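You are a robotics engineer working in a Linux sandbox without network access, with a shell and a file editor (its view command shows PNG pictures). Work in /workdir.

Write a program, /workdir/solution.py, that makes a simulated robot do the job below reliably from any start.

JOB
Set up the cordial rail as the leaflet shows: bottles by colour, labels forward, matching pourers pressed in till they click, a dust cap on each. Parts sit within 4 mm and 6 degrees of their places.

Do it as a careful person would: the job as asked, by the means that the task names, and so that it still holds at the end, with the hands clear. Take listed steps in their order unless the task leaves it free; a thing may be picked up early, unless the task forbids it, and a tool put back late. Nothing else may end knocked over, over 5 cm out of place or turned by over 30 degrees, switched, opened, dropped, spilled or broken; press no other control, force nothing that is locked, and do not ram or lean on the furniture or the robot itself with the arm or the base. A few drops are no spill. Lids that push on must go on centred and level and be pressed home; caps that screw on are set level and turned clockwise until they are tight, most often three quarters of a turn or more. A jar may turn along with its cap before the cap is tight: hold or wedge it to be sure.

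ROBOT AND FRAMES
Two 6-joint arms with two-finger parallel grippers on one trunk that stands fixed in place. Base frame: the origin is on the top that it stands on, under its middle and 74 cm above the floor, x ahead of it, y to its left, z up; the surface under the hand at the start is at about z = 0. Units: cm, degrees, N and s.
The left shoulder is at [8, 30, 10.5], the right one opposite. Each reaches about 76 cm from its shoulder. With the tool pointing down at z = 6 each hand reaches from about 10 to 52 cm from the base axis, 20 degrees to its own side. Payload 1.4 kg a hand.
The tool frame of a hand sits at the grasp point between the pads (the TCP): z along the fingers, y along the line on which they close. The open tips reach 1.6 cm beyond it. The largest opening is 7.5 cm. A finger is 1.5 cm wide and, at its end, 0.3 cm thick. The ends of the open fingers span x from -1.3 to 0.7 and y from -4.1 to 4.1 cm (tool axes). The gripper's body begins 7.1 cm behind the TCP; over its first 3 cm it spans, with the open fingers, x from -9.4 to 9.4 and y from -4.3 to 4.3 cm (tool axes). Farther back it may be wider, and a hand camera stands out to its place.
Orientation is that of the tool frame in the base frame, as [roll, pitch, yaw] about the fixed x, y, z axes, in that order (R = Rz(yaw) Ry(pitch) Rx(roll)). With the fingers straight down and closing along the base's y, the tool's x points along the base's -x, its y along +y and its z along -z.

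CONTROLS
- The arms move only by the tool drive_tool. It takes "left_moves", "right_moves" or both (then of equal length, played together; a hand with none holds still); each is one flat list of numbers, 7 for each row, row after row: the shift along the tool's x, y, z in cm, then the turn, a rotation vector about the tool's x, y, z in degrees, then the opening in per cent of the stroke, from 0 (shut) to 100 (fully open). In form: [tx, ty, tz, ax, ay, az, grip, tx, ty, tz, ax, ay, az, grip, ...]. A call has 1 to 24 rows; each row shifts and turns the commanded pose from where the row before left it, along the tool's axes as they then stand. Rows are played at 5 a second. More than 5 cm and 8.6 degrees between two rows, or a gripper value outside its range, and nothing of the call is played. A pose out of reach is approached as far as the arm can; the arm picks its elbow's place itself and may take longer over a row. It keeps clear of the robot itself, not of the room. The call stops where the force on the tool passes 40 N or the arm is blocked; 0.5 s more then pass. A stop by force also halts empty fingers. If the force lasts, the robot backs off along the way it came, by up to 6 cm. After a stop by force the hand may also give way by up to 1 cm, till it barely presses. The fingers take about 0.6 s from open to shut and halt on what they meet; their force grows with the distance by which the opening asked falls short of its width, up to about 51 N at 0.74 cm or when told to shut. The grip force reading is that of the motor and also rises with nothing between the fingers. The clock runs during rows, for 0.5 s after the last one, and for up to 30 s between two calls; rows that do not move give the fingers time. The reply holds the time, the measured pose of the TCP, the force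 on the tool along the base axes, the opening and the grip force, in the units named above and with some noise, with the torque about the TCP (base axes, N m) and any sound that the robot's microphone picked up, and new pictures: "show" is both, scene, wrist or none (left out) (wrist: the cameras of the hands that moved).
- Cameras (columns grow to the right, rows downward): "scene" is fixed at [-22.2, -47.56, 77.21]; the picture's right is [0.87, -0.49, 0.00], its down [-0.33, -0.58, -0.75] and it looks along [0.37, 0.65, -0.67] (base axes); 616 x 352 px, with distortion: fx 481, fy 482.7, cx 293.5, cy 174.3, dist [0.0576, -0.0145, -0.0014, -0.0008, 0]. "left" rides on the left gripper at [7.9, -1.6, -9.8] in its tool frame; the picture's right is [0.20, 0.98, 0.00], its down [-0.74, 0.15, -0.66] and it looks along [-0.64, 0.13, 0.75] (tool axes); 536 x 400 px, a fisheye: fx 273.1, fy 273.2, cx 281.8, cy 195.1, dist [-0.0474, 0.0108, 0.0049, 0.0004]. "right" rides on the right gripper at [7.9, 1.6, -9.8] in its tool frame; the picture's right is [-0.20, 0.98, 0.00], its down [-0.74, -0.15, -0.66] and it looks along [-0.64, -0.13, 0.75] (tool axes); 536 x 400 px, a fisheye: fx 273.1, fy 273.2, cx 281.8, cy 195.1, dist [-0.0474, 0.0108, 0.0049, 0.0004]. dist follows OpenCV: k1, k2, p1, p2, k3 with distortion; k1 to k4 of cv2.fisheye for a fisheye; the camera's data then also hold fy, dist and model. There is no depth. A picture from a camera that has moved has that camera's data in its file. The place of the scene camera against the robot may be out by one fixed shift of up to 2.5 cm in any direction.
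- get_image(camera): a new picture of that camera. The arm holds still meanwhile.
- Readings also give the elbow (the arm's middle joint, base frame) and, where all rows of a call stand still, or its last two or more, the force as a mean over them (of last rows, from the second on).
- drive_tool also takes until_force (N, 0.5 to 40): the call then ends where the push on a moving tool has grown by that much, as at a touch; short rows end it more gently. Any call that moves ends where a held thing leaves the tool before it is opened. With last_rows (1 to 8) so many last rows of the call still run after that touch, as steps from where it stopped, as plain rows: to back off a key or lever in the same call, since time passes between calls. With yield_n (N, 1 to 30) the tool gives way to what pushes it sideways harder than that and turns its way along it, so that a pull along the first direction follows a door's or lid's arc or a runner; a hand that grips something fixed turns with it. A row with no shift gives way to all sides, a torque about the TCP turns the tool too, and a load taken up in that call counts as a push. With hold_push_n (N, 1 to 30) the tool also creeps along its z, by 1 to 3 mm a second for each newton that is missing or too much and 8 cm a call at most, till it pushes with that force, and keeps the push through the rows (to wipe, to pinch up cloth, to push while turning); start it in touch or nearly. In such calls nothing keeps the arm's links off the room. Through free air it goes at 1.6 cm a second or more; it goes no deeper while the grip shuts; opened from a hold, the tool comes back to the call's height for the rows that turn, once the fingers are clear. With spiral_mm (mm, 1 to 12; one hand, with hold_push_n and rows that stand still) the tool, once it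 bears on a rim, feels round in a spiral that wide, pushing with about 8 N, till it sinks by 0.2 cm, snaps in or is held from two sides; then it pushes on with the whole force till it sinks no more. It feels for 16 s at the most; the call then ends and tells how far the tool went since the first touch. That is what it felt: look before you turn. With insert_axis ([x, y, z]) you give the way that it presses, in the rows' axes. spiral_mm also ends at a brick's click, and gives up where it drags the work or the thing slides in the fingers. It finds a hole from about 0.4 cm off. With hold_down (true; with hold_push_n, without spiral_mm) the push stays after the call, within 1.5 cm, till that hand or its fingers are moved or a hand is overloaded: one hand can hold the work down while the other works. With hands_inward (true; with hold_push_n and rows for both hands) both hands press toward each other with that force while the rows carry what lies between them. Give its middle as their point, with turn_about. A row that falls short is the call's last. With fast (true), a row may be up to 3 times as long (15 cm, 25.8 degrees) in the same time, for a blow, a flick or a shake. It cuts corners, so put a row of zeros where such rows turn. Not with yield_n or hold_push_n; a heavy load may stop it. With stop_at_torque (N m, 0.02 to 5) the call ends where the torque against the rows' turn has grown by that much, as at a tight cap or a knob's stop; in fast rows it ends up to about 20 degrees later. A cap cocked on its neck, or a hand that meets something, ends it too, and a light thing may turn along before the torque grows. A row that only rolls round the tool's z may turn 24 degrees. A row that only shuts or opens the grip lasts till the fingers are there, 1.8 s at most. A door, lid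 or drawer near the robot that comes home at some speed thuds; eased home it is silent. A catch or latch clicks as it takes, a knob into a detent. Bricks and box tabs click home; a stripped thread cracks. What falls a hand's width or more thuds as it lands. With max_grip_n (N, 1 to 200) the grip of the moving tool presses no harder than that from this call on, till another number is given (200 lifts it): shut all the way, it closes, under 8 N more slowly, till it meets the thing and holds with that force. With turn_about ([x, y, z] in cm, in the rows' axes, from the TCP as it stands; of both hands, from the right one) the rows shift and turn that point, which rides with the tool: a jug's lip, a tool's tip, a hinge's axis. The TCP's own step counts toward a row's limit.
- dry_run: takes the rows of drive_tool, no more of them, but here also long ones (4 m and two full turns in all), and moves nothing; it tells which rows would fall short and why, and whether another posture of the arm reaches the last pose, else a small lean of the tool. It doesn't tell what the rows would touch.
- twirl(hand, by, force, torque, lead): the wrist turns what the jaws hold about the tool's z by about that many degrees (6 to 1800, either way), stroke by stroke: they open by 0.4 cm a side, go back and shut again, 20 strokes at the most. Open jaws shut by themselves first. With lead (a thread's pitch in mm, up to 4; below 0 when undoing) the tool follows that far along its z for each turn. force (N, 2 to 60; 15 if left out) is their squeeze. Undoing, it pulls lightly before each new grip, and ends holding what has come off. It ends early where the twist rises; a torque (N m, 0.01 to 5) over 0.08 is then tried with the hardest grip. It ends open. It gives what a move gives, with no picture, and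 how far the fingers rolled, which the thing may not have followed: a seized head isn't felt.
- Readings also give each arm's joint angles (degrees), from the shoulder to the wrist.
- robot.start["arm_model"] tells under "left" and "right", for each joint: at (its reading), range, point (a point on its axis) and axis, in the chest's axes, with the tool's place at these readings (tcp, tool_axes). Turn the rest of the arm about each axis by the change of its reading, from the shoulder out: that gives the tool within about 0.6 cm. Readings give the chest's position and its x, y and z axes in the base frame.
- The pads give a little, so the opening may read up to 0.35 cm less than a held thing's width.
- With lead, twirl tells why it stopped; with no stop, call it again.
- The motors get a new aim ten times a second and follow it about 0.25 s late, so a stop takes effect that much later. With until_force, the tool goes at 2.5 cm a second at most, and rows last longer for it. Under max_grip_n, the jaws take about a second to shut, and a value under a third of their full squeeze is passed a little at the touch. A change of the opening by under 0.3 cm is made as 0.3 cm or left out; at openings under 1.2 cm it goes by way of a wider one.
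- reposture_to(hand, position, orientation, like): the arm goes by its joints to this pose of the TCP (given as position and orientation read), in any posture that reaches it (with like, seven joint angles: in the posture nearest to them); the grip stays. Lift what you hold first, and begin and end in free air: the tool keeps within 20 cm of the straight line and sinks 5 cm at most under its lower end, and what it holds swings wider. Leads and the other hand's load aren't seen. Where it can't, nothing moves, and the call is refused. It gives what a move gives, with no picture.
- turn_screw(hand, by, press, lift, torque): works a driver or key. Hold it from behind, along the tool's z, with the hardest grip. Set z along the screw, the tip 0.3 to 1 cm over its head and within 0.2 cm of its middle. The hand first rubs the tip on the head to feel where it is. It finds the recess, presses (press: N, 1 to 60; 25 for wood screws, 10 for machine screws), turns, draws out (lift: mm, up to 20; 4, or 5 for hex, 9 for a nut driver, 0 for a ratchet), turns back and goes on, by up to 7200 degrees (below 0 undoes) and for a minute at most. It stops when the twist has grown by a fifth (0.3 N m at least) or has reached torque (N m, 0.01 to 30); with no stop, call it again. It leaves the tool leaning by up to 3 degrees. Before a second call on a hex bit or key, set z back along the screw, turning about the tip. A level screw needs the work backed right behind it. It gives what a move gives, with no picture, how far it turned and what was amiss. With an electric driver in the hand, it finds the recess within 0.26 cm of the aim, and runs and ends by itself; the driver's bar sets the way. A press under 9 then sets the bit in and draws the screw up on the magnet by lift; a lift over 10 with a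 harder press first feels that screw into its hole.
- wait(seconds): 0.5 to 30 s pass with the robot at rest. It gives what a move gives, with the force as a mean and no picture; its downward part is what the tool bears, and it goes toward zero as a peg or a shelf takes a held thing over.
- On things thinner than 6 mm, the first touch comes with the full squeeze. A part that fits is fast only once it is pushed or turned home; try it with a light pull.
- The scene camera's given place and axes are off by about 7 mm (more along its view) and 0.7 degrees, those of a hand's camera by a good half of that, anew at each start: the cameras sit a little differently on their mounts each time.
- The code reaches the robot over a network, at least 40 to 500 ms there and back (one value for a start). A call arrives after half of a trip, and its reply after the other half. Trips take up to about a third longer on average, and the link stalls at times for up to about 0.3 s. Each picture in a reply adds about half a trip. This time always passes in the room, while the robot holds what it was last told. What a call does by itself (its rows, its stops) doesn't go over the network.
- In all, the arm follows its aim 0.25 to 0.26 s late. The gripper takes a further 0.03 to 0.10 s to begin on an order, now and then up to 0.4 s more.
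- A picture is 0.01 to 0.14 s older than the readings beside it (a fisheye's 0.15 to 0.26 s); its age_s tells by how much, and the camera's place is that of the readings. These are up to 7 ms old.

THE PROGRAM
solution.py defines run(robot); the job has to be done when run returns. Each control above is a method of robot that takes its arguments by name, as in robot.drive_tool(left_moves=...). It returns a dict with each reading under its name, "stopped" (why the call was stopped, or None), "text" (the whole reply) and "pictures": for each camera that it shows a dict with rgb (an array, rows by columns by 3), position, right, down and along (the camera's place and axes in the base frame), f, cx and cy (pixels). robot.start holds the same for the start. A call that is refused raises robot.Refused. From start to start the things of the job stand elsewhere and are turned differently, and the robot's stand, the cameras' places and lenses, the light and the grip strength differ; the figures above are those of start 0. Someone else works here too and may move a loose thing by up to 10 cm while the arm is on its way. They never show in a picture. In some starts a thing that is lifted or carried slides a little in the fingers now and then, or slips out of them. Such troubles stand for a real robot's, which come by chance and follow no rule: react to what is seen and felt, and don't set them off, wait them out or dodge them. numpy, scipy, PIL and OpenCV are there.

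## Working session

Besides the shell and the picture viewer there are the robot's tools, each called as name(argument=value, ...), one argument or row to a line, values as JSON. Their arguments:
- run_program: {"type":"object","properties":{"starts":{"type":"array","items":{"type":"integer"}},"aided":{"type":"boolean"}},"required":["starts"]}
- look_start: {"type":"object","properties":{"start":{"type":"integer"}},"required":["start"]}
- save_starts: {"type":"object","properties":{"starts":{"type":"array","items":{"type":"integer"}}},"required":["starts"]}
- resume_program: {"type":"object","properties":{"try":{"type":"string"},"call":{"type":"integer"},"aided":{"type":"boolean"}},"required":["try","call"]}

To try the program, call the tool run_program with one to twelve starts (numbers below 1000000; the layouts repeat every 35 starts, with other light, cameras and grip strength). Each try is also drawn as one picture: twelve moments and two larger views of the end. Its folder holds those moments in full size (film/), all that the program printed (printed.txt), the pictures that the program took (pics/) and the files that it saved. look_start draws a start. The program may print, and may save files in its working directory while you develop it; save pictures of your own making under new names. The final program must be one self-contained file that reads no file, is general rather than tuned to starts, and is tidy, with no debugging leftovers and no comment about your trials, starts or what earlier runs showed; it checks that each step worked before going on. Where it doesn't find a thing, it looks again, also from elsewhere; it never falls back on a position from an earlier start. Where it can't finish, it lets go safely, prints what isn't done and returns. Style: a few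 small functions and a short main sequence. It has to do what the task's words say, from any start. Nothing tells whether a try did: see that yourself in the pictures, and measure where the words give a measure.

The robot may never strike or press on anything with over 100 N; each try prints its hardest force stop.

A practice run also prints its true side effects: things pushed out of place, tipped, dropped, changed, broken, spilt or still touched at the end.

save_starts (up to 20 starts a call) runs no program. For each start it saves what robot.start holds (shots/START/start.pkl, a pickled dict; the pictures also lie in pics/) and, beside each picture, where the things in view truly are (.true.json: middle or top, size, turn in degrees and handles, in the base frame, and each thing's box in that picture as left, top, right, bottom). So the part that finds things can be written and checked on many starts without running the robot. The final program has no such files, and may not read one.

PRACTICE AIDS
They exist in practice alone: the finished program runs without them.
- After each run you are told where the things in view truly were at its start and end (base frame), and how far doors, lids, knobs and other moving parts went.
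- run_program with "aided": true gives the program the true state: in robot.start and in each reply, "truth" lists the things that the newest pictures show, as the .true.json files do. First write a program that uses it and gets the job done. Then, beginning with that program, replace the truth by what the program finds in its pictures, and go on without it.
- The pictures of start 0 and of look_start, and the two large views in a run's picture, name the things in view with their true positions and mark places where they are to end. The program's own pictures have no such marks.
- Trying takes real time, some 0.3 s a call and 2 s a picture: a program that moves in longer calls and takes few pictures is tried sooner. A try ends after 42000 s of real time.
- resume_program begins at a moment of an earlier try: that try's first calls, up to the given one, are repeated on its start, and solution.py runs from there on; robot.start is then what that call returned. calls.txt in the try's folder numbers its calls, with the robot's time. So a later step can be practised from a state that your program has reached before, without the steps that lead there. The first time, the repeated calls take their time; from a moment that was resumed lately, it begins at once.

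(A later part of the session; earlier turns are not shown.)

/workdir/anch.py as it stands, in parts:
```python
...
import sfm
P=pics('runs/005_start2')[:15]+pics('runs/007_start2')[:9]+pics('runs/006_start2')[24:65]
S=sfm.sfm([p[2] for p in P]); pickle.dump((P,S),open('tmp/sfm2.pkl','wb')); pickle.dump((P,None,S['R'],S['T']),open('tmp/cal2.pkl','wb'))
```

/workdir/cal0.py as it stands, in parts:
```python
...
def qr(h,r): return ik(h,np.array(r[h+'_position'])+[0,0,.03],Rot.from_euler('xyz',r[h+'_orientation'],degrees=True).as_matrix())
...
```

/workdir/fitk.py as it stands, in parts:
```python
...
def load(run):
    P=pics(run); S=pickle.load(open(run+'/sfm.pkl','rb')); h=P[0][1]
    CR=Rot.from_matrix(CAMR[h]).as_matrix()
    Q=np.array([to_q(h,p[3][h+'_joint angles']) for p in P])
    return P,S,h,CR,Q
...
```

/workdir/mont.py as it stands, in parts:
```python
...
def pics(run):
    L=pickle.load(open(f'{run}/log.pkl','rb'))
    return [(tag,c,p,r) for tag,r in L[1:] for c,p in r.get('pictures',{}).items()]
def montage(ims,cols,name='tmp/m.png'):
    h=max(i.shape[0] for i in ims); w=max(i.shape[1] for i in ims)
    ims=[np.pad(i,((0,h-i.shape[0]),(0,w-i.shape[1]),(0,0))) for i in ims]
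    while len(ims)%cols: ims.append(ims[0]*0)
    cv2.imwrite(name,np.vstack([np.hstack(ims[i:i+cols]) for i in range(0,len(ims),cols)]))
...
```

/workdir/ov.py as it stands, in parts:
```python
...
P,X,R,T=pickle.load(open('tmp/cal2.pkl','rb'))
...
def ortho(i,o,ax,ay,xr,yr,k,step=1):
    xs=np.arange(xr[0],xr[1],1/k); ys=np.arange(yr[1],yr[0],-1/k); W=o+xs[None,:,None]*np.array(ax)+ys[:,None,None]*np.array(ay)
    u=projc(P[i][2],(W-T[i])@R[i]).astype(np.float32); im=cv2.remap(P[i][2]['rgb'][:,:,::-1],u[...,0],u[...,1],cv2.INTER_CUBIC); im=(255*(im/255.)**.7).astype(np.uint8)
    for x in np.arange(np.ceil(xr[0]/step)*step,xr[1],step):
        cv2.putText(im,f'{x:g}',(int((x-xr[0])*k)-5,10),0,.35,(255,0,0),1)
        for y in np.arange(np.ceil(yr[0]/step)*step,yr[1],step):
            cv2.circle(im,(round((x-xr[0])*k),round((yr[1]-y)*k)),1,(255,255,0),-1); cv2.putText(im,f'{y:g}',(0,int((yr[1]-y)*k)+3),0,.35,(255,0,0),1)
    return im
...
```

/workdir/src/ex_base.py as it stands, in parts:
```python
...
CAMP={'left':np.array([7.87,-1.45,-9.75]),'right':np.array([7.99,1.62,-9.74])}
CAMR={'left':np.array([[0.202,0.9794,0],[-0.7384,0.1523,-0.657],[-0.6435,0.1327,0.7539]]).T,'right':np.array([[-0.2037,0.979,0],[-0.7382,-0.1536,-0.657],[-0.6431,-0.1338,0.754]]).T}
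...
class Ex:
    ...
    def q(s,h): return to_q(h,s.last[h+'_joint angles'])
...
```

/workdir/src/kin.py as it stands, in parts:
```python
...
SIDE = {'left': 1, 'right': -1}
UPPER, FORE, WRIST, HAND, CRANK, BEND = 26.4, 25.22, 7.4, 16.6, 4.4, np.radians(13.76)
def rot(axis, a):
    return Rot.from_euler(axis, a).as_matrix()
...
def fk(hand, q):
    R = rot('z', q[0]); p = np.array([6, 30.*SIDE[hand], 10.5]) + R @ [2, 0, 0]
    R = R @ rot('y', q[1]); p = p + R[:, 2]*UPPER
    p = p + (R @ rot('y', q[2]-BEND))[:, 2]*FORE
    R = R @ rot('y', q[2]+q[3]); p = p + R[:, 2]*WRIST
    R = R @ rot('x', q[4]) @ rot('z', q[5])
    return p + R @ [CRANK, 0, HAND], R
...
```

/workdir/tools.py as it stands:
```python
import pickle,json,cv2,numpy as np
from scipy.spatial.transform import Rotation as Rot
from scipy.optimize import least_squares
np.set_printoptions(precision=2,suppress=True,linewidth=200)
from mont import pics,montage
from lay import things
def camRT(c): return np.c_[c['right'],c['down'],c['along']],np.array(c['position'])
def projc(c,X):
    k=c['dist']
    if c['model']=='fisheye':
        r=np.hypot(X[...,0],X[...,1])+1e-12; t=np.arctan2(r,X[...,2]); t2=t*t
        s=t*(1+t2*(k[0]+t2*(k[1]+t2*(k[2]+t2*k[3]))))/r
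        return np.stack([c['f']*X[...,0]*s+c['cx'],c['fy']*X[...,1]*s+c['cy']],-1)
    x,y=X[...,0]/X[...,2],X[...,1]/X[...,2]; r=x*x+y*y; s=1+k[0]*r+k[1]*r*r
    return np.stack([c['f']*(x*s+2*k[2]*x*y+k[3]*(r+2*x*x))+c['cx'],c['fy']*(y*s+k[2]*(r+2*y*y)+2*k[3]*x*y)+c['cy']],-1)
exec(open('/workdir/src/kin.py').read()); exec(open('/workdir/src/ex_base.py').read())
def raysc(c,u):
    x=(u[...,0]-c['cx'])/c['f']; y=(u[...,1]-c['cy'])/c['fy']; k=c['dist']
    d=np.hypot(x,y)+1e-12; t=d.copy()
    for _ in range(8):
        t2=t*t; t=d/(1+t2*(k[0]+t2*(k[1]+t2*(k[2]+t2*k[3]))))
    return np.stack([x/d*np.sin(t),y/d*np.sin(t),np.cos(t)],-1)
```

View /workdir/tmp/m.png

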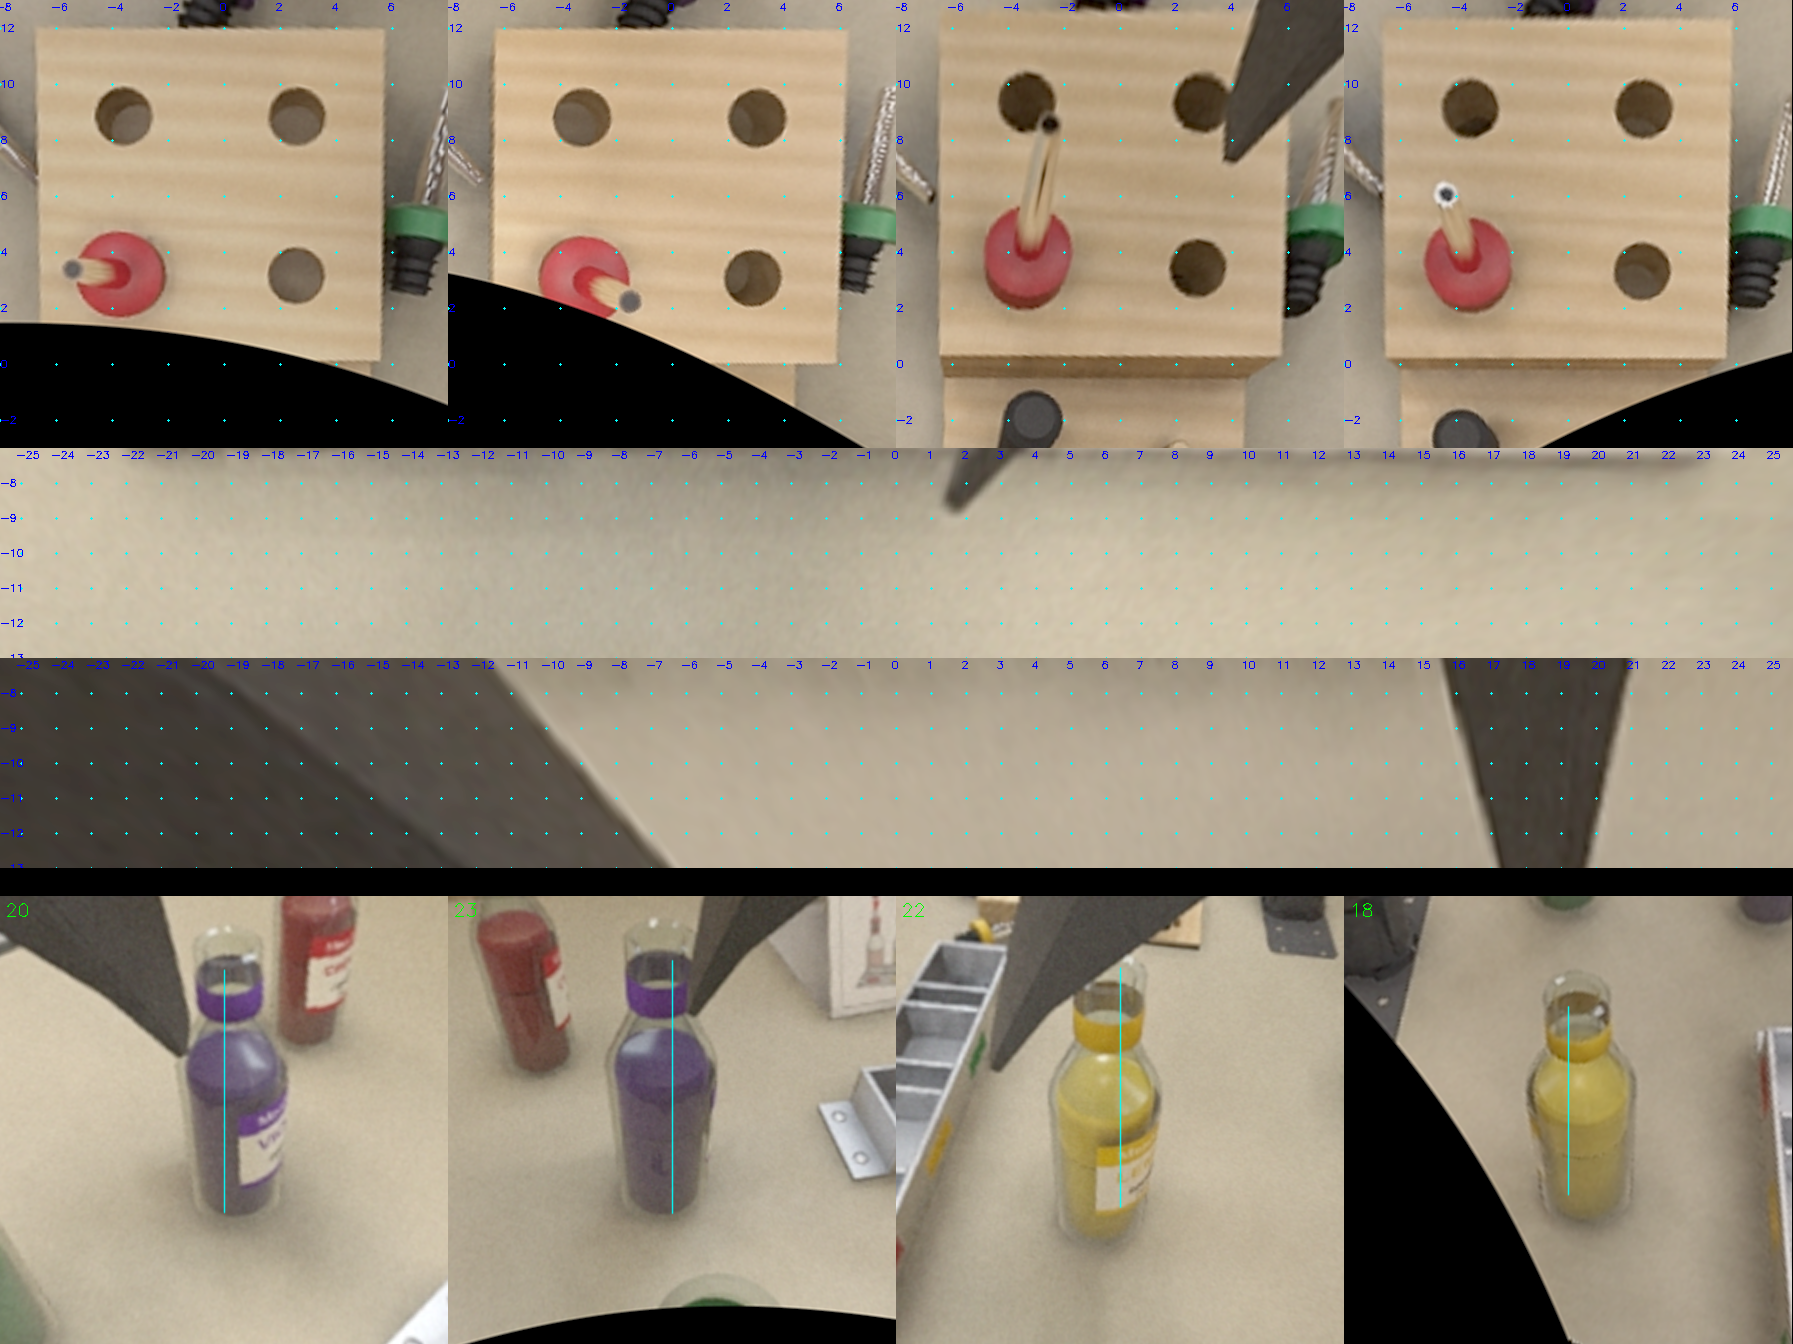

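```bash
cd /workdir; cat > fit2.py <<'E'
from cal0 import *
def chain(h,q,dl=np.zeros(6)):
    A=[];O=[]
    R = rot('z', q[0]); p = np.array([6, 30.*SIDE[h], 10.5]); A.append(np.array([0,0,1.]));O.append(p); p=p+R @ [2+dl[0], dl[4], 0]
    A.append(R[:,1]);O.append(p); R = R @ rot('y', q[1]); p = p + R[:, 2]*(UPPER+dl[1])
    A.append(R[:,1]);O.append(p); p = p + (R @ rot('y', q[2]-BEND))[:, 2]*(FORE+dl[2])
    A.append(R[:,1]);O.append(p); R = R @ rot('y', q[2]+q[3]); p = p + R[:, 2]*(WRIST+dl[3])+R[:,0]*dl[5]
    A.append(R[:,0]);O.append(p); R = R @ rot('x', q[4]) @ rot('z', q[5]); A.append(R[:,2]);O.append(p)
    return p + R @ [CRANK, 0, HAND], R, np.array(A), np.array(O)
def grav(h,q):
    p,R,A,O=chain(h,q); ms=[(1,(O[1]+O[2])/2,1.3),(2,(O[2]+O[3])/2,.9),(3,O[4],.5),(5,O[5]+R[:,2]*7+R[:,0]*.3,.9)]
    return np.array([sum(np.cross(c-O[j],[0,0,-.0981*m])@A[j] for k,c,m in ms if k>=j) for j in range(6)])
if __name__=='__main__':
  for run in ('runs/006_start2','runs/006_start37','runs/006_start72'):
    P=pics(run); S=pickle.load(open(run+'/sfm.pkl','rb')); h='right'; idx=[i for i in range(20,65) if i!=58]
    Q=np.array([qr(h,P[i][3]) for i in idx]); G=np.array([grav(h,q) for q in Q]); CR=Rot.from_matrix(CAMR[h]).as_matrix()
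    Dn=np.sign(Q-np.array([qr(h,P[i-1][3]) for i in idx]))
    def res(x,use):
        g=x[:7]; off=x[7:13]*[0,1,1,1,1,1]; mr=x[13:16]; mp=x[16:19]; bl=x[19:25]*('b' in use); c=x[25:31]*('c' in use); dl=x[31:37]*('l' in use); sg=x[37:43]*('s' in use); out=[]
        W=Rot.from_rotvec(g[:3]).as_matrix()
        for k,i in enumerate(idx):
            p,R,_,_=chain(h,Q[k]+np.radians(off-bl*Dn[k]+c*G[k]+sg*np.tanh(G[k]/[1,.5,.5,.1,.1,.02])),dl)
            out.append(np.r_[p+R@(CAMP[h]+mp)-(W@S['T'][i]*(1+g[6])+g[3:6]),np.degrees(Rot.from_matrix((R@CR@Rot.from_rotvec(np.radians(mr)).as_matrix()).T@W@S['R'][i]).as_rotvec())])
        return np.array(out)
    for use in ('','b','bc','bcs','bcsl'):
        r=least_squares(lambda x:np.r_[res(x,use).ravel()/.12,x[7:]/np.r_[1,1,1,9,9,9,.4,.4,.4,.4,.4,.4,[.5]*24]],np.zeros(43),loss='soft_l1',max_nfev=12); x=r.x
        print(use,'rms',res(x,use).std(0),'g',np.degrees(x[:3]),x[3:6],x[6].round(3),'off',x[7:13],'m',x[13:19])
        if len(use)>=3: print('      bl',x[19:25],'c',x[25:31],'s',x[37:],'l',x[31:37])
E
OMP_NUM_THREADS=1 python3 fit2.py
```

```text
 rms [0.06 0.08 0.06 0.16 0.21 0.14] g [ 0.25  4.84 -0.22] [-3.22  0.06  2.72] -0.0 off [ 0.    0.26  0.01  4.95 -1.92  0.78] m [ 0.12 -0.11 -0.13  0.05  0.12 -0.21]
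b rms [0.05 0.05 0.06 0.14 0.16 0.1 ] g [ 0.25  4.91 -0.18] [-3.08 -0.01  2.67] -0.004 off [-0.    0.29  0.26  4.74 -1.94  0.66] m [ 0.13 -0.18 -0.04 -0.02  0.15 -0.13]
bc rms [0.31 0.26 0.29 0.4  0.28 0.33] g [-0.59  3.75 -0.63] [-0.88 -0.35  0.12] -0.025 off [ 0.    0.21  0.17  0.19 -0.65  0.39] m [ 0.12 -0.34  0.15 -0.51  0.12  0.43]
bcs rms [0.27 0.25 0.2  0.24 0.18 0.19] g [-0.43  4.56 -0.31] [-1.43 -0.36  0.33] -0.025 off [ 0.    0.26  0.23  0.29 -1.24  0.34] m [ 0.16 -0.35  0.07 -0.59  0.12  0.63]
      bl [ 0.21  0.12  0.11 -0.09  0.07  0.15] c [-0.    0.06  0.71 -0.18 -0.06 -0.  ] s [ 0.    0.09  0.23  0.43  0.01 -0.1 ] l [ 0. -0. -0.  0. -0.  0.]
bcsl rms [0.27 0.3  0.19 0.21 0.17 0.17] g [-0.38  4.65 -0.28] [-1.29 -0.27  0.17] -0.022 off [ 0.    0.14  0.25  0.4  -1.33  0.34] m [ 0.18 -0.34  0.07 -0.54  0.13  0.57]
      bl [ 0.21  0.11  0.08 -0.09  0.06  0.14] c [-0.    0.06  0.71 -0.17 -0.04 -0.  ] s [-0.    0.07  0.25  0.44  0.05 -0.11] l [ 0.33 -0.05 -0.01  0.17 -0.11 -0.03]
 rms [0.05 0.07 0.06 0.16 0.2  0.14] g [ 0.51  4.72 -0.42] [-2.43  0.24  2.8 ] -0.014 off [ 0.    0.24  0.12  4.84 -1.9   0.98] m [-0.14 -0.04 -0.08 -0.44  0.16  0.11]
b rms [0.04 0.05 0.05 0.15 0.17 0.1 ] g [ 0.45  4.8  -0.4 ] [-2.37  0.19  2.81] -0.016 off [ 0.    0.33  0.12  4.83 -1.87  0.98] m [-0.12 -0.03 -0.08 -0.46  0.16  0.14]
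bc rms [0.21 0.14 0.1  0.15 0.16 0.1 ] g [ 0.38  4.91 -0.23] [-2.11  0.26  1.08] -0.017 off [ 0.    0.26  0.72  1.57 -1.9   0.47] m [-0.06 -0.24  0.16 -0.61  0.3   0.49]
bcs rms [0.26 0.19 0.18 0.22 0.19 0.19] g [-0.36  4.54 -0.45] [-1.25 -0.23  0.37] -0.029 off [-0.    0.24  0.25  0.32 -1.19  0.38] m [-0.08 -0.33  0.1  -0.82  0.21  0.66]
      bl [ 0.21  0.06  0.08 -0.08  0.07  0.15] c [-0.    0.06  0.73 -0.11 -0.04 -0.  ] s [-0.    0.04  0.24  0.41  0.07 -0.13] l [ 0. -0. -0. -0.  0. -0.]
bcsl rms [0.2  0.13 0.08 0.12 0.11 0.1 ] g [ 0.37  5.   -0.3 ] [-2.22  0.    1.12] -0.023 off [ 0.    0.36  0.58  1.25 -1.94  0.5 ] m [-0.03 -0.27  0.19 -0.68  0.24  0.42]
      bl [ 0.11  0.07 -0.   -0.06  0.05  0.03] c [ 0.    0.07  0.42 -0.19  0.04 -0.  ] s [ 0.    0.06  0.53  0.46  0.19 -0.05] l [ 0.05  0.1  -0.43  0.25 -0.01  0.08]
 rms [0.06 0.08 0.06 0.16 0.21 0.14] g [ 0.42  4.49 -0.43] [-2.53  0.06  3.14] -0.01 off [ 0.    0.24  0.07  4.9  -1.93  1.02] m [-0.42 -0.25 -0.19 -0.29 -0.07 -0.5 ]
b rms [0.08 0.06 0.07 0.14 0.17 0.11] g [ 0.36  4.52 -0.4 ] [-2.45 -0.03  2.71] -0.013 off [ 0.    0.06  1.42  3.76 -1.89  0.68] m [-0.4  -0.46  0.05 -0.36  0.02 -0.49]
bc rms [0.28 0.23 0.17 0.19 0.2  0.19] g [-0.2   4.3  -0.33] [-1.25 -0.25  0.44] -0.026 off [-0.    0.28  0.29  0.39 -1.39  0.4 ] m [-0.34 -0.5   0.04 -0.75  0.02  0.34]
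bcs rms [0.28 0.22 0.22 0.32 0.24 0.29] g [-0.54  3.79 -0.58] [-0.87 -0.3   0.24] -0.024 off [-0.    0.24  0.17  0.19 -0.8   0.42] m [-0.34 -0.51  0.06 -0.71  0.    0.29]
      bl [ 0.24  0.14  0.13 -0.12  0.06  0.18] c [-0.    0.06  0.71 -0.02 -0.06 -0.  ] s [ 0.    0.1   0.17  0.2  -0.   -0.07] l [ 0. -0.  0.  0. -0. -0.]
bcsl rms [0.27 0.25 0.14 0.16 0.17 0.15] g [-0.2   4.53 -0.27] [-1.26 -0.16  0.46] -0.021 off [ 0.    0.19  0.29  0.43 -1.52  0.39] m [-0.28 -0.49  0.04 -0.71 -0.01  0.32]
      bl [ 0.2   0.13  0.08 -0.1   0.03  0.12] c [-0.    0.07  0.71 -0.18 -0.03 -0.  ] s [ 0.    0.16  0.28  0.35  0.17 -0.1 ] l [ 0.29  0.1  -0.04  0.2  -0.05  0.02]
```

```bash
cd /workdir; sed -i "s/,loss='soft_l1',max_nfev=12)/,method='lm',max_nfev=400)/; s/for use in ('','b','bc','bcs','bcsl')/for use in ('b','bcs','bcsl')/" fit2.py; cat >> fit2.py <<'E'
        if use=='bcs' and run.endswith('t2'):
            W=Rot.from_rotvec(x[:3]).as_matrix(); pickle.dump((P,x,W@S['R'],S['T']@W.T*(1+x[6])+x[3:6]),open('tmp/cal2.pkl','wb'))
E
OMP_NUM_THREADS=1 python3 fit2.py;  python3 - <<'E'
from ov import *
Z=rot('z',np.radians(-2))
ims=[ortho(i,np.array([27.3,-25.5,3.]),-Z[:,1],Z[:,0],(-8,8),(-3,13),28,2) for i in (0,25,44,49)]
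a=np.hstack(ims)
Z=rot('z',np.radians(6))
b=np.vstack([ortho(i,np.array([60.1,-1.5,0]),-Z[:,1],Z[:,0],(-25.6,25.6),(-13,-7),35) for i in (38,59)])
montage([a,b],1)
E
```

```text
b rms [0.05 0.05 0.06 0.14 0.15 0.1 ] g [ 0.3   4.92 -0.22] [-3.12  0.05  2.79] -0.003 off [ 0.    0.3   0.06  4.88 -1.96  0.84] m [ 0.13 -0.09 -0.11  0.01  0.12 -0.17]
bcs rms [0.05 0.05 0.05 0.09 0.09 0.08] g [ 0.14  5.29 -0.2 ] [-3.33  0.09  2.56] 0.001 off [ 0.    0.25 -0.01  4.42 -1.97  0.8 ] m [ 0.23 -0.06 -0.09  0.06  0.13 -0.12]
      bl [ 0.16  0.05 -0.   -0.    0.06  0.07] c [0.   0.04 0.05 0.13 0.24 0.01] s [ 0.    0.21 -0.    0.29  0.15 -0.05] l [0. 0. 0. 0. 0. 0.]
bcsl rms [0.05 0.05 0.05 0.09 0.09 0.08] g [ 0.15  5.29 -0.21] [-3.27 -0.04  2.59] -0.003 off [ 0.    0.24  0.09  4.42 -1.97  0.81] m [ 0.23 -0.06 -0.09  0.02  0.12 -0.14]
      bl [ 0.16  0.05 -0.   -0.    0.06  0.07] c [0.   0.04 0.02 0.16 0.23 0.01] s [ 0.    0.21  0.02  0.28  0.15 -0.05] l [ 0.02 -0.11 -0.06 -0.04 -0.04  0.04]
b rms [0.04 0.05 0.06 0.14 0.17 0.1 ] g [ 0.5   4.75 -0.44] [-2.33  0.22  2.84] -0.017 off [ 0.    0.28  0.13  4.8  -1.89  1.02] m [-0.13 -0.02 -0.08 -0.47  0.16  0.14]
bcs rms [0.04 0.05 0.05 0.1  0.1  0.08] g [ 0.34  5.15 -0.42] [-2.55  0.24  2.62] -0.013 off [ 0.    0.21  0.14  4.34 -1.9   0.99] m [-0.02  0.   -0.06 -0.42  0.17  0.19]
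      bl [ 0.14  0.05 -0.   -0.01  0.05  0.06] c [0.   0.04 0.03 0.17 0.16 0.  ] s [ 0.    0.19  0.04  0.27  0.19 -0.06] l [0. 0. 0. 0. 0. 0.]
bcsl rms [0.04 0.05 0.05 0.1  0.1  0.08] g [ 0.34  5.16 -0.43] [-2.56  0.2   2.62] -0.013 off [ 0.    0.25  0.21  4.3  -1.91  1.  ] m [-0.02  0.   -0.06 -0.42  0.17  0.18]
      bl [ 0.14  0.05 -0.   -0.01  0.05  0.06] c [0.   0.04 0.01 0.19 0.17 0.  ] s [ 0.    0.19  0.05  0.26  0.19 -0.07] l [-0.06 -0.02  0.04 -0.   -0.03  0.03]
b rms [0.05 0.05 0.07 0.14 0.16 0.11] g [ 0.43  4.55 -0.42] [-2.43  0.03  3.17] -0.013 off [ 0.    0.3   0.11  4.8  -1.93  1.06] m [-0.39 -0.22 -0.18 -0.33 -0.07 -0.46]
bcs rms [0.05 0.04 0.05 0.09 0.11 0.09] g [ 0.29  4.92 -0.4 ] [-2.65  0.07  2.96] -0.009 off [ 0.    0.19  0.26  4.31 -1.96  1.04] m [-0.3  -0.19 -0.16 -0.27 -0.06 -0.42]
      bl [ 0.16  0.07  0.   -0.03  0.05  0.07] c [0.   0.04 0.   0.18 0.07 0.  ] s [ 0.    0.23  0.06  0.27  0.2  -0.04] l [0. 0. 0. 0. 0. 0.]
bcsl rms [0.05 0.04 0.05 0.09 0.11 0.08] g [ 0.29  4.95 -0.41] [-2.7   0.11  2.95] -0.007 off [ 0.    0.34  0.35  4.2  -1.96  1.05] m [-0.3  -0.19 -0.16 -0.25 -0.06 -0.41]
      bl [ 0.16  0.07  0.   -0.02  0.05  0.07] c [ 0.    0.04 -0.03  0.2   0.09  0.  ] s [ 0.    0.23  0.09  0.27  0.2  -0.05] l [-0.05  0.07  0.1  -0.02 -0.02  0.08]
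```

View /workdir/tmp/m.png

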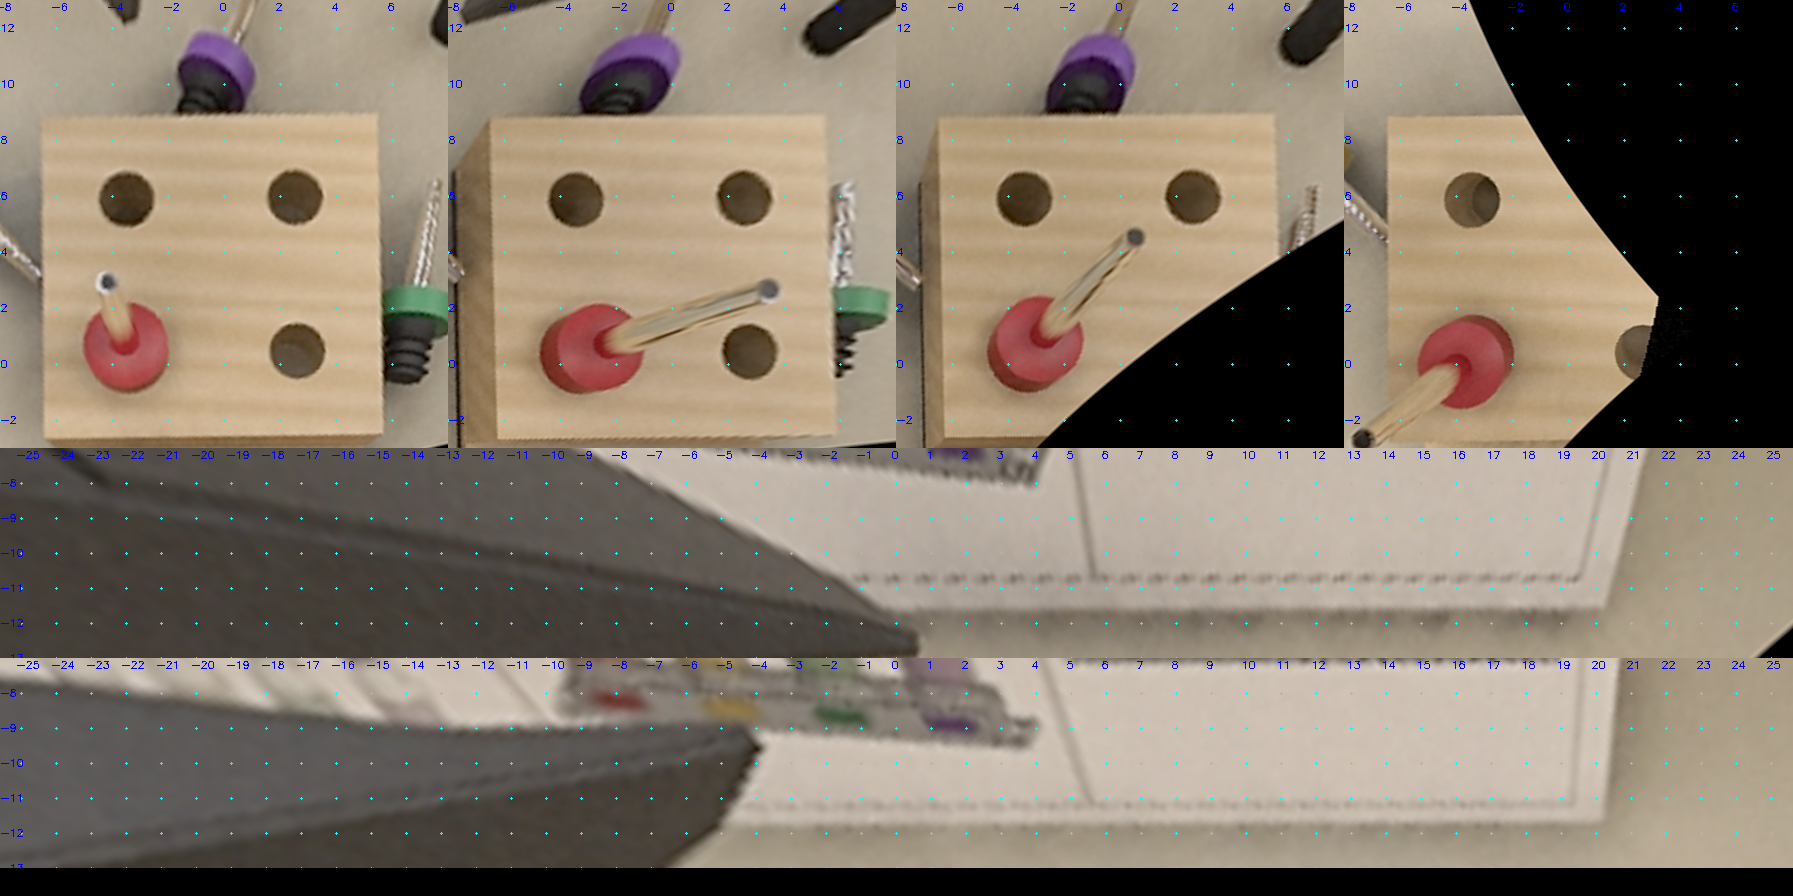

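```bash
cd /workdir
python3 - <<'E'
from ov import *
print([(i,T[i].round().tolist()) for i in range(25,65) if T[i][1]>-20])
a=np.vstack([ortho(i,np.array([36.3,5,3.5]),[0,-1,0],[1,0,0],(-20,20),(-4.5,4.5),42) for i in (26,28,38)])
b=np.vstack([ortho(i,np.array([33.3,5,0]),[0,-1,0],[0,0,1],(-20,20),(-1,4.5),42) for i in (29,30)])
montage([np.vstack([a,b])],1)
E
```

```text
[(25, [24.0, -10.0, 19.0]), (26, [12.0, -10.0, 30.0]), (38, [30.0, -16.0, 25.0]), (42, [16.0, -10.0, 22.0]), (43, [31.0, -16.0, 24.0]), (44, [19.0, -14.0, 21.0]), (53, [14.0, -18.0, 20.0]), (64, [17.0, -10.0, 32.0])]
```

View /workdir/tmp/m.png

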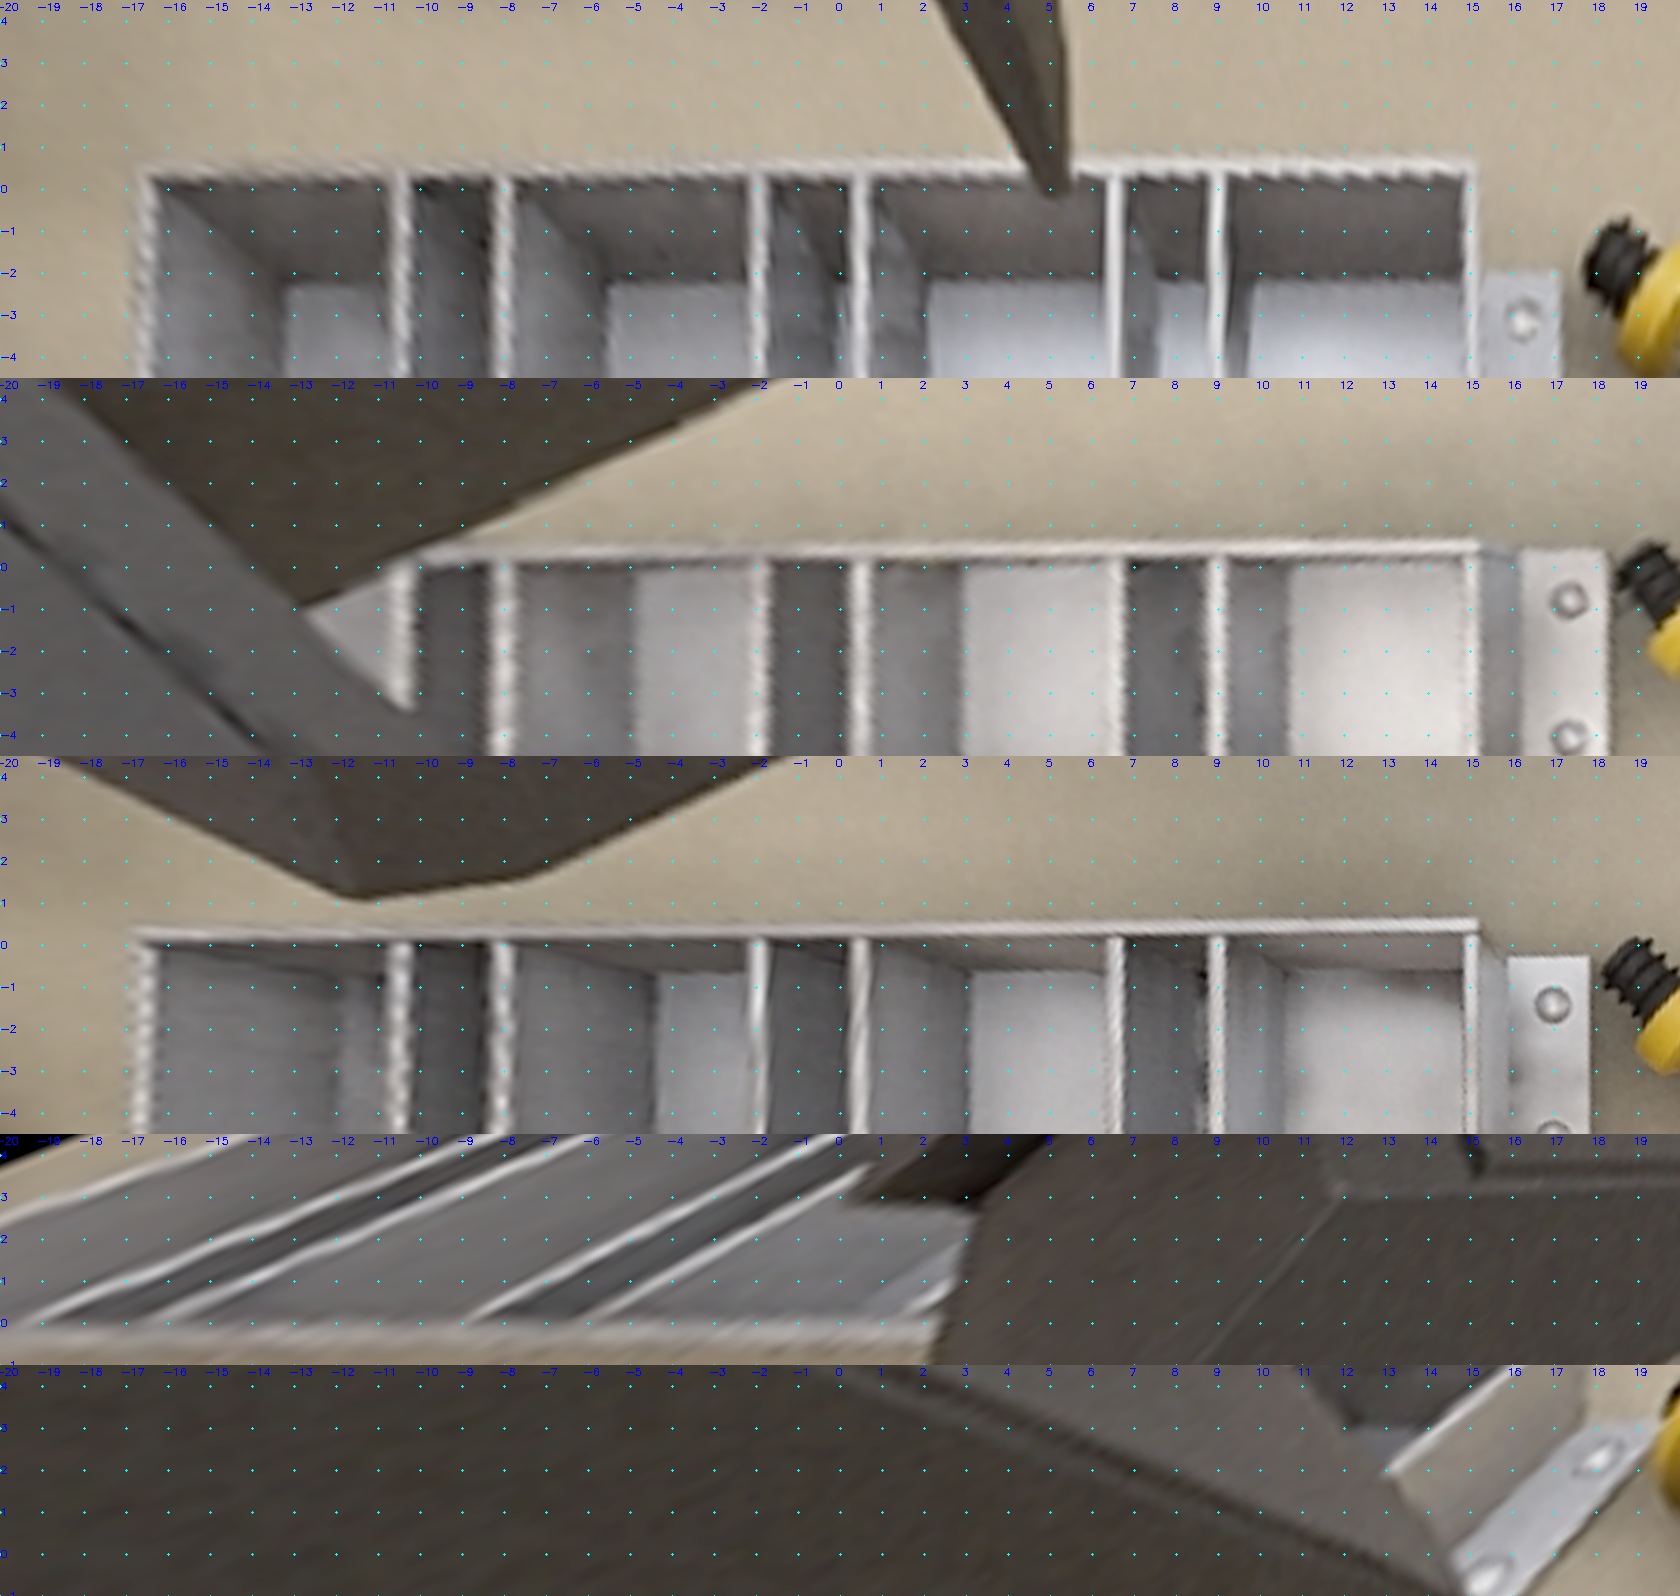

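```bash
cd /workdir; python3 - <<'E'
from ov import *
Z=rot('z',np.radians(.5)); c=np.array([33.6,5.75,0])
b=np.vstack([ortho(i,c-3.2*Z[:,0],-Z[:,1],[0,0,1],(-20,20),(-1,4.5),42) for i in (42,53)])
sh=np.array([-2.2,.55,0]); Z=rot('z',np.radians(-2))
pe=np.hstack([ortho(i,np.array([27.3,-25.5,0])+sh-3*Z[:,1],Z[:,0],[0,0,1],(-12,2),(-1,5),40) for i in (32,45,61)])
Z=rot('z',np.radians(6)); o=np.array([60.1,-1.5,0])+sh-9.5*Z[:,0]
S=pickle.load(open('runs/006_start2/sfm.pkl','rb')); W=Rot.from_rotvec(X[:3]).as_matrix(); Y=((S['X']@W.T*(1+X[6])+X[3:6])-o)@Z
k=(abs(Y[:,1])<21)&(Y[:,2]>2)&(Y[:,2]<27)&(Y[:,0]>-1)&(Y[:,0]<20)
for _ in range(5):
    f=np.polyfit(Y[k,2],Y[k,0],1); e=abs(np.polyval(f,Y[:,2])-Y[:,0]); k&=e<3*np.median(e[k])
print(f,k.sum())
d=rot('z',np.radians(-135))
po=np.hstack([ortho(i,np.array([36.1,-16.6,1.45])+sh,d[:,0],d[:,1],(-4,4),(-2,2),70,.5) for i in (25,38,43)])
montage([np.vstack([b,pe,po])],1)
E
```

```text
[ 0.6  -0.37] 380
```

View /workdir/tmp/m.png

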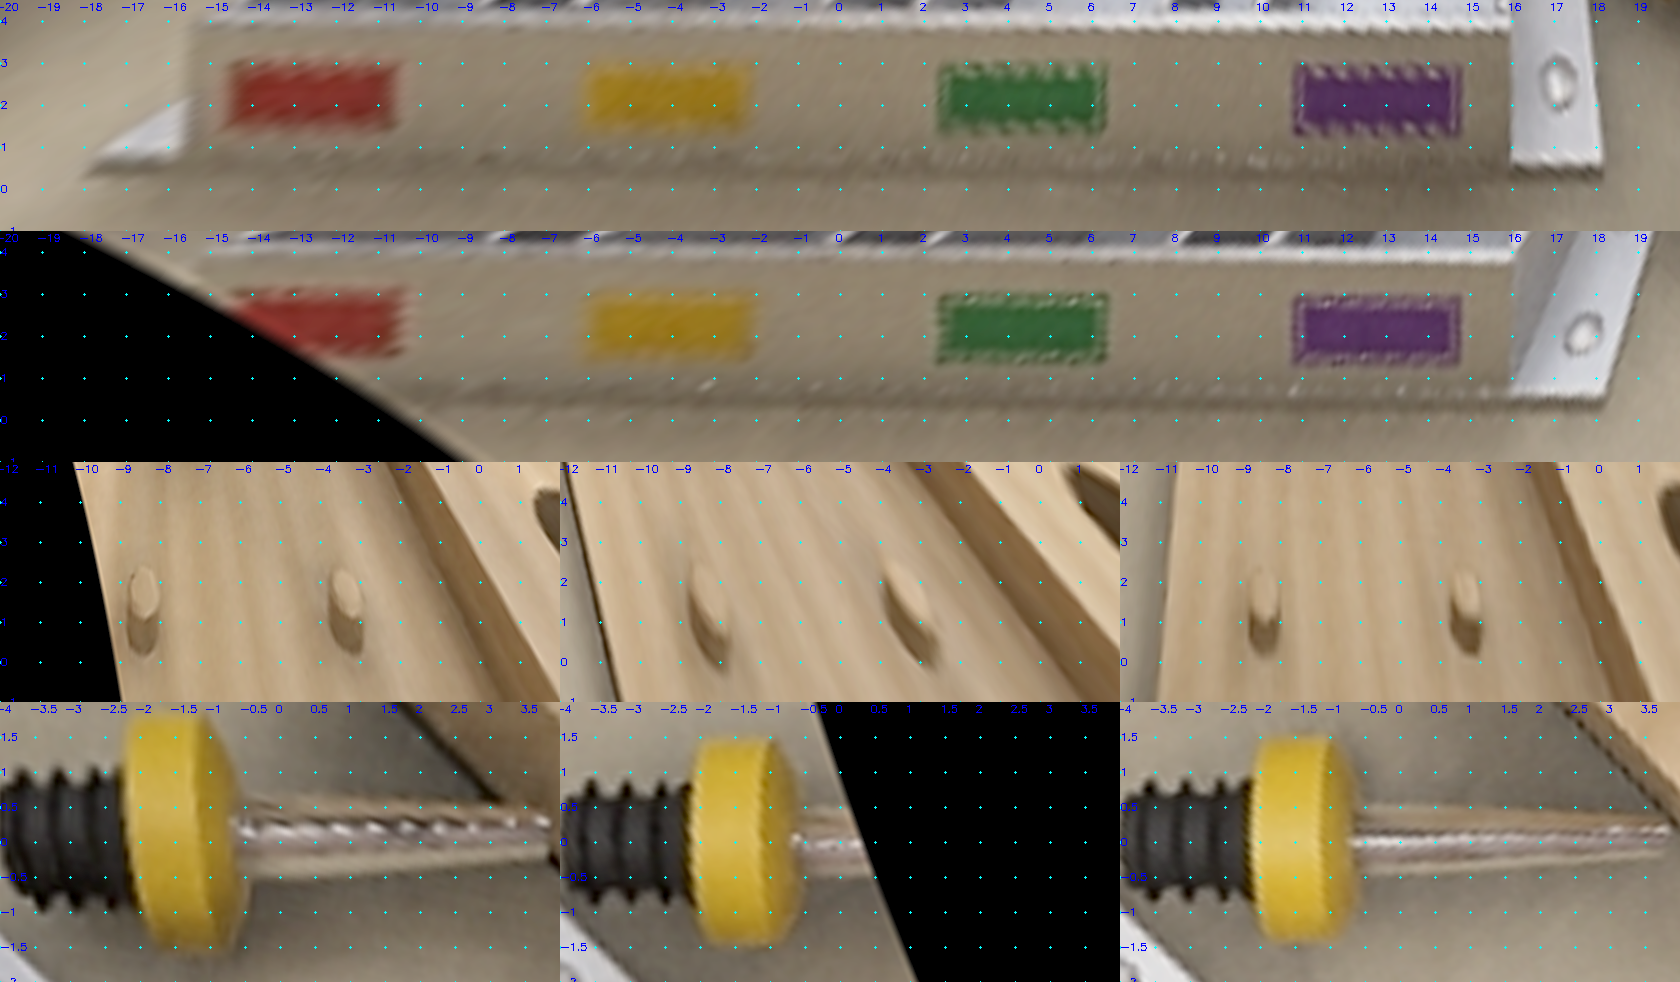

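```bash
cd /workdir
python3 - <<'E'
import ov
from ov import *
from fit2 import grav
P7=pics('runs/007_start2'); ov.P=P7; CR=Rot.from_matrix(CAMR['right']).as_matrix()@Rot.from_rotvec(np.radians(X[13:16])).as_matrix(); CP=CAMP['right']+X[16:19]
Rs=[];Ts=[]
for p in P7[:5]:
    t,r=fk('right',qr('right',p[3])+np.radians([0,.45,.15,4.7,-1.97,.8])); t=t+[2.2,-.55,0]
    tl,rl=fk('left',qr('left',p[3])+np.radians([0,.45,.15,-3.4,1.46,-.9])); tl=tl+[-1.2,.42,0]
    Rs.append(rl.T@r@CR); Ts.append(rl.T@(t+r@CP-tl))
ov.R=Rs+[CR]*9; ov.T=Ts+[CP]*9; print(Ts)
a=np.hstack([ortho(i,np.array([0,-4.,0]),[0,0,1],[-1,0,0],(-22,3),(-10,11),24,2) for i in (0,1,4)])
def crop(i,x,y,w,h,k):
    im=P7[i][2]['rgb'][y:y+h,x:x+w,::-1]; im=cv2.resize((255*(im/255.)**.5).astype(np.uint8),None,fx=k,fy=k,interpolation=cv2.INTER_CUBIC)
    for u in range(x,x+w,20):
        cv2.putText(im,str(u),(int((u-x)*k),10),0,.35,(255,0,0),1)
        for v in range(y,y+h,20): cv2.circle(im,(int((u-x+.5)*k),int((v-y+.5)*k)),1,(255,255,0),-1); cv2.putText(im,str(v),(0,int((v-y)*k)),0,.35,(255,0,0),1)
    return im
b=np.hstack([crop(9,100,120,380,280,2.9),crop(13,180,120,240,280,2.9)])
montage([np.vstack([a[:,:b.shape[1]],b])],1)
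E
```

```text
[array([  2.62, -22.2 ,   2.29]), array([  9.36, -27.46,  -5.8 ]), array([  0.11, -21.82,  10.21]), array([ -3.12, -27.07,  -5.72]), array([  0.5 , -34.22,   2.39])]
```

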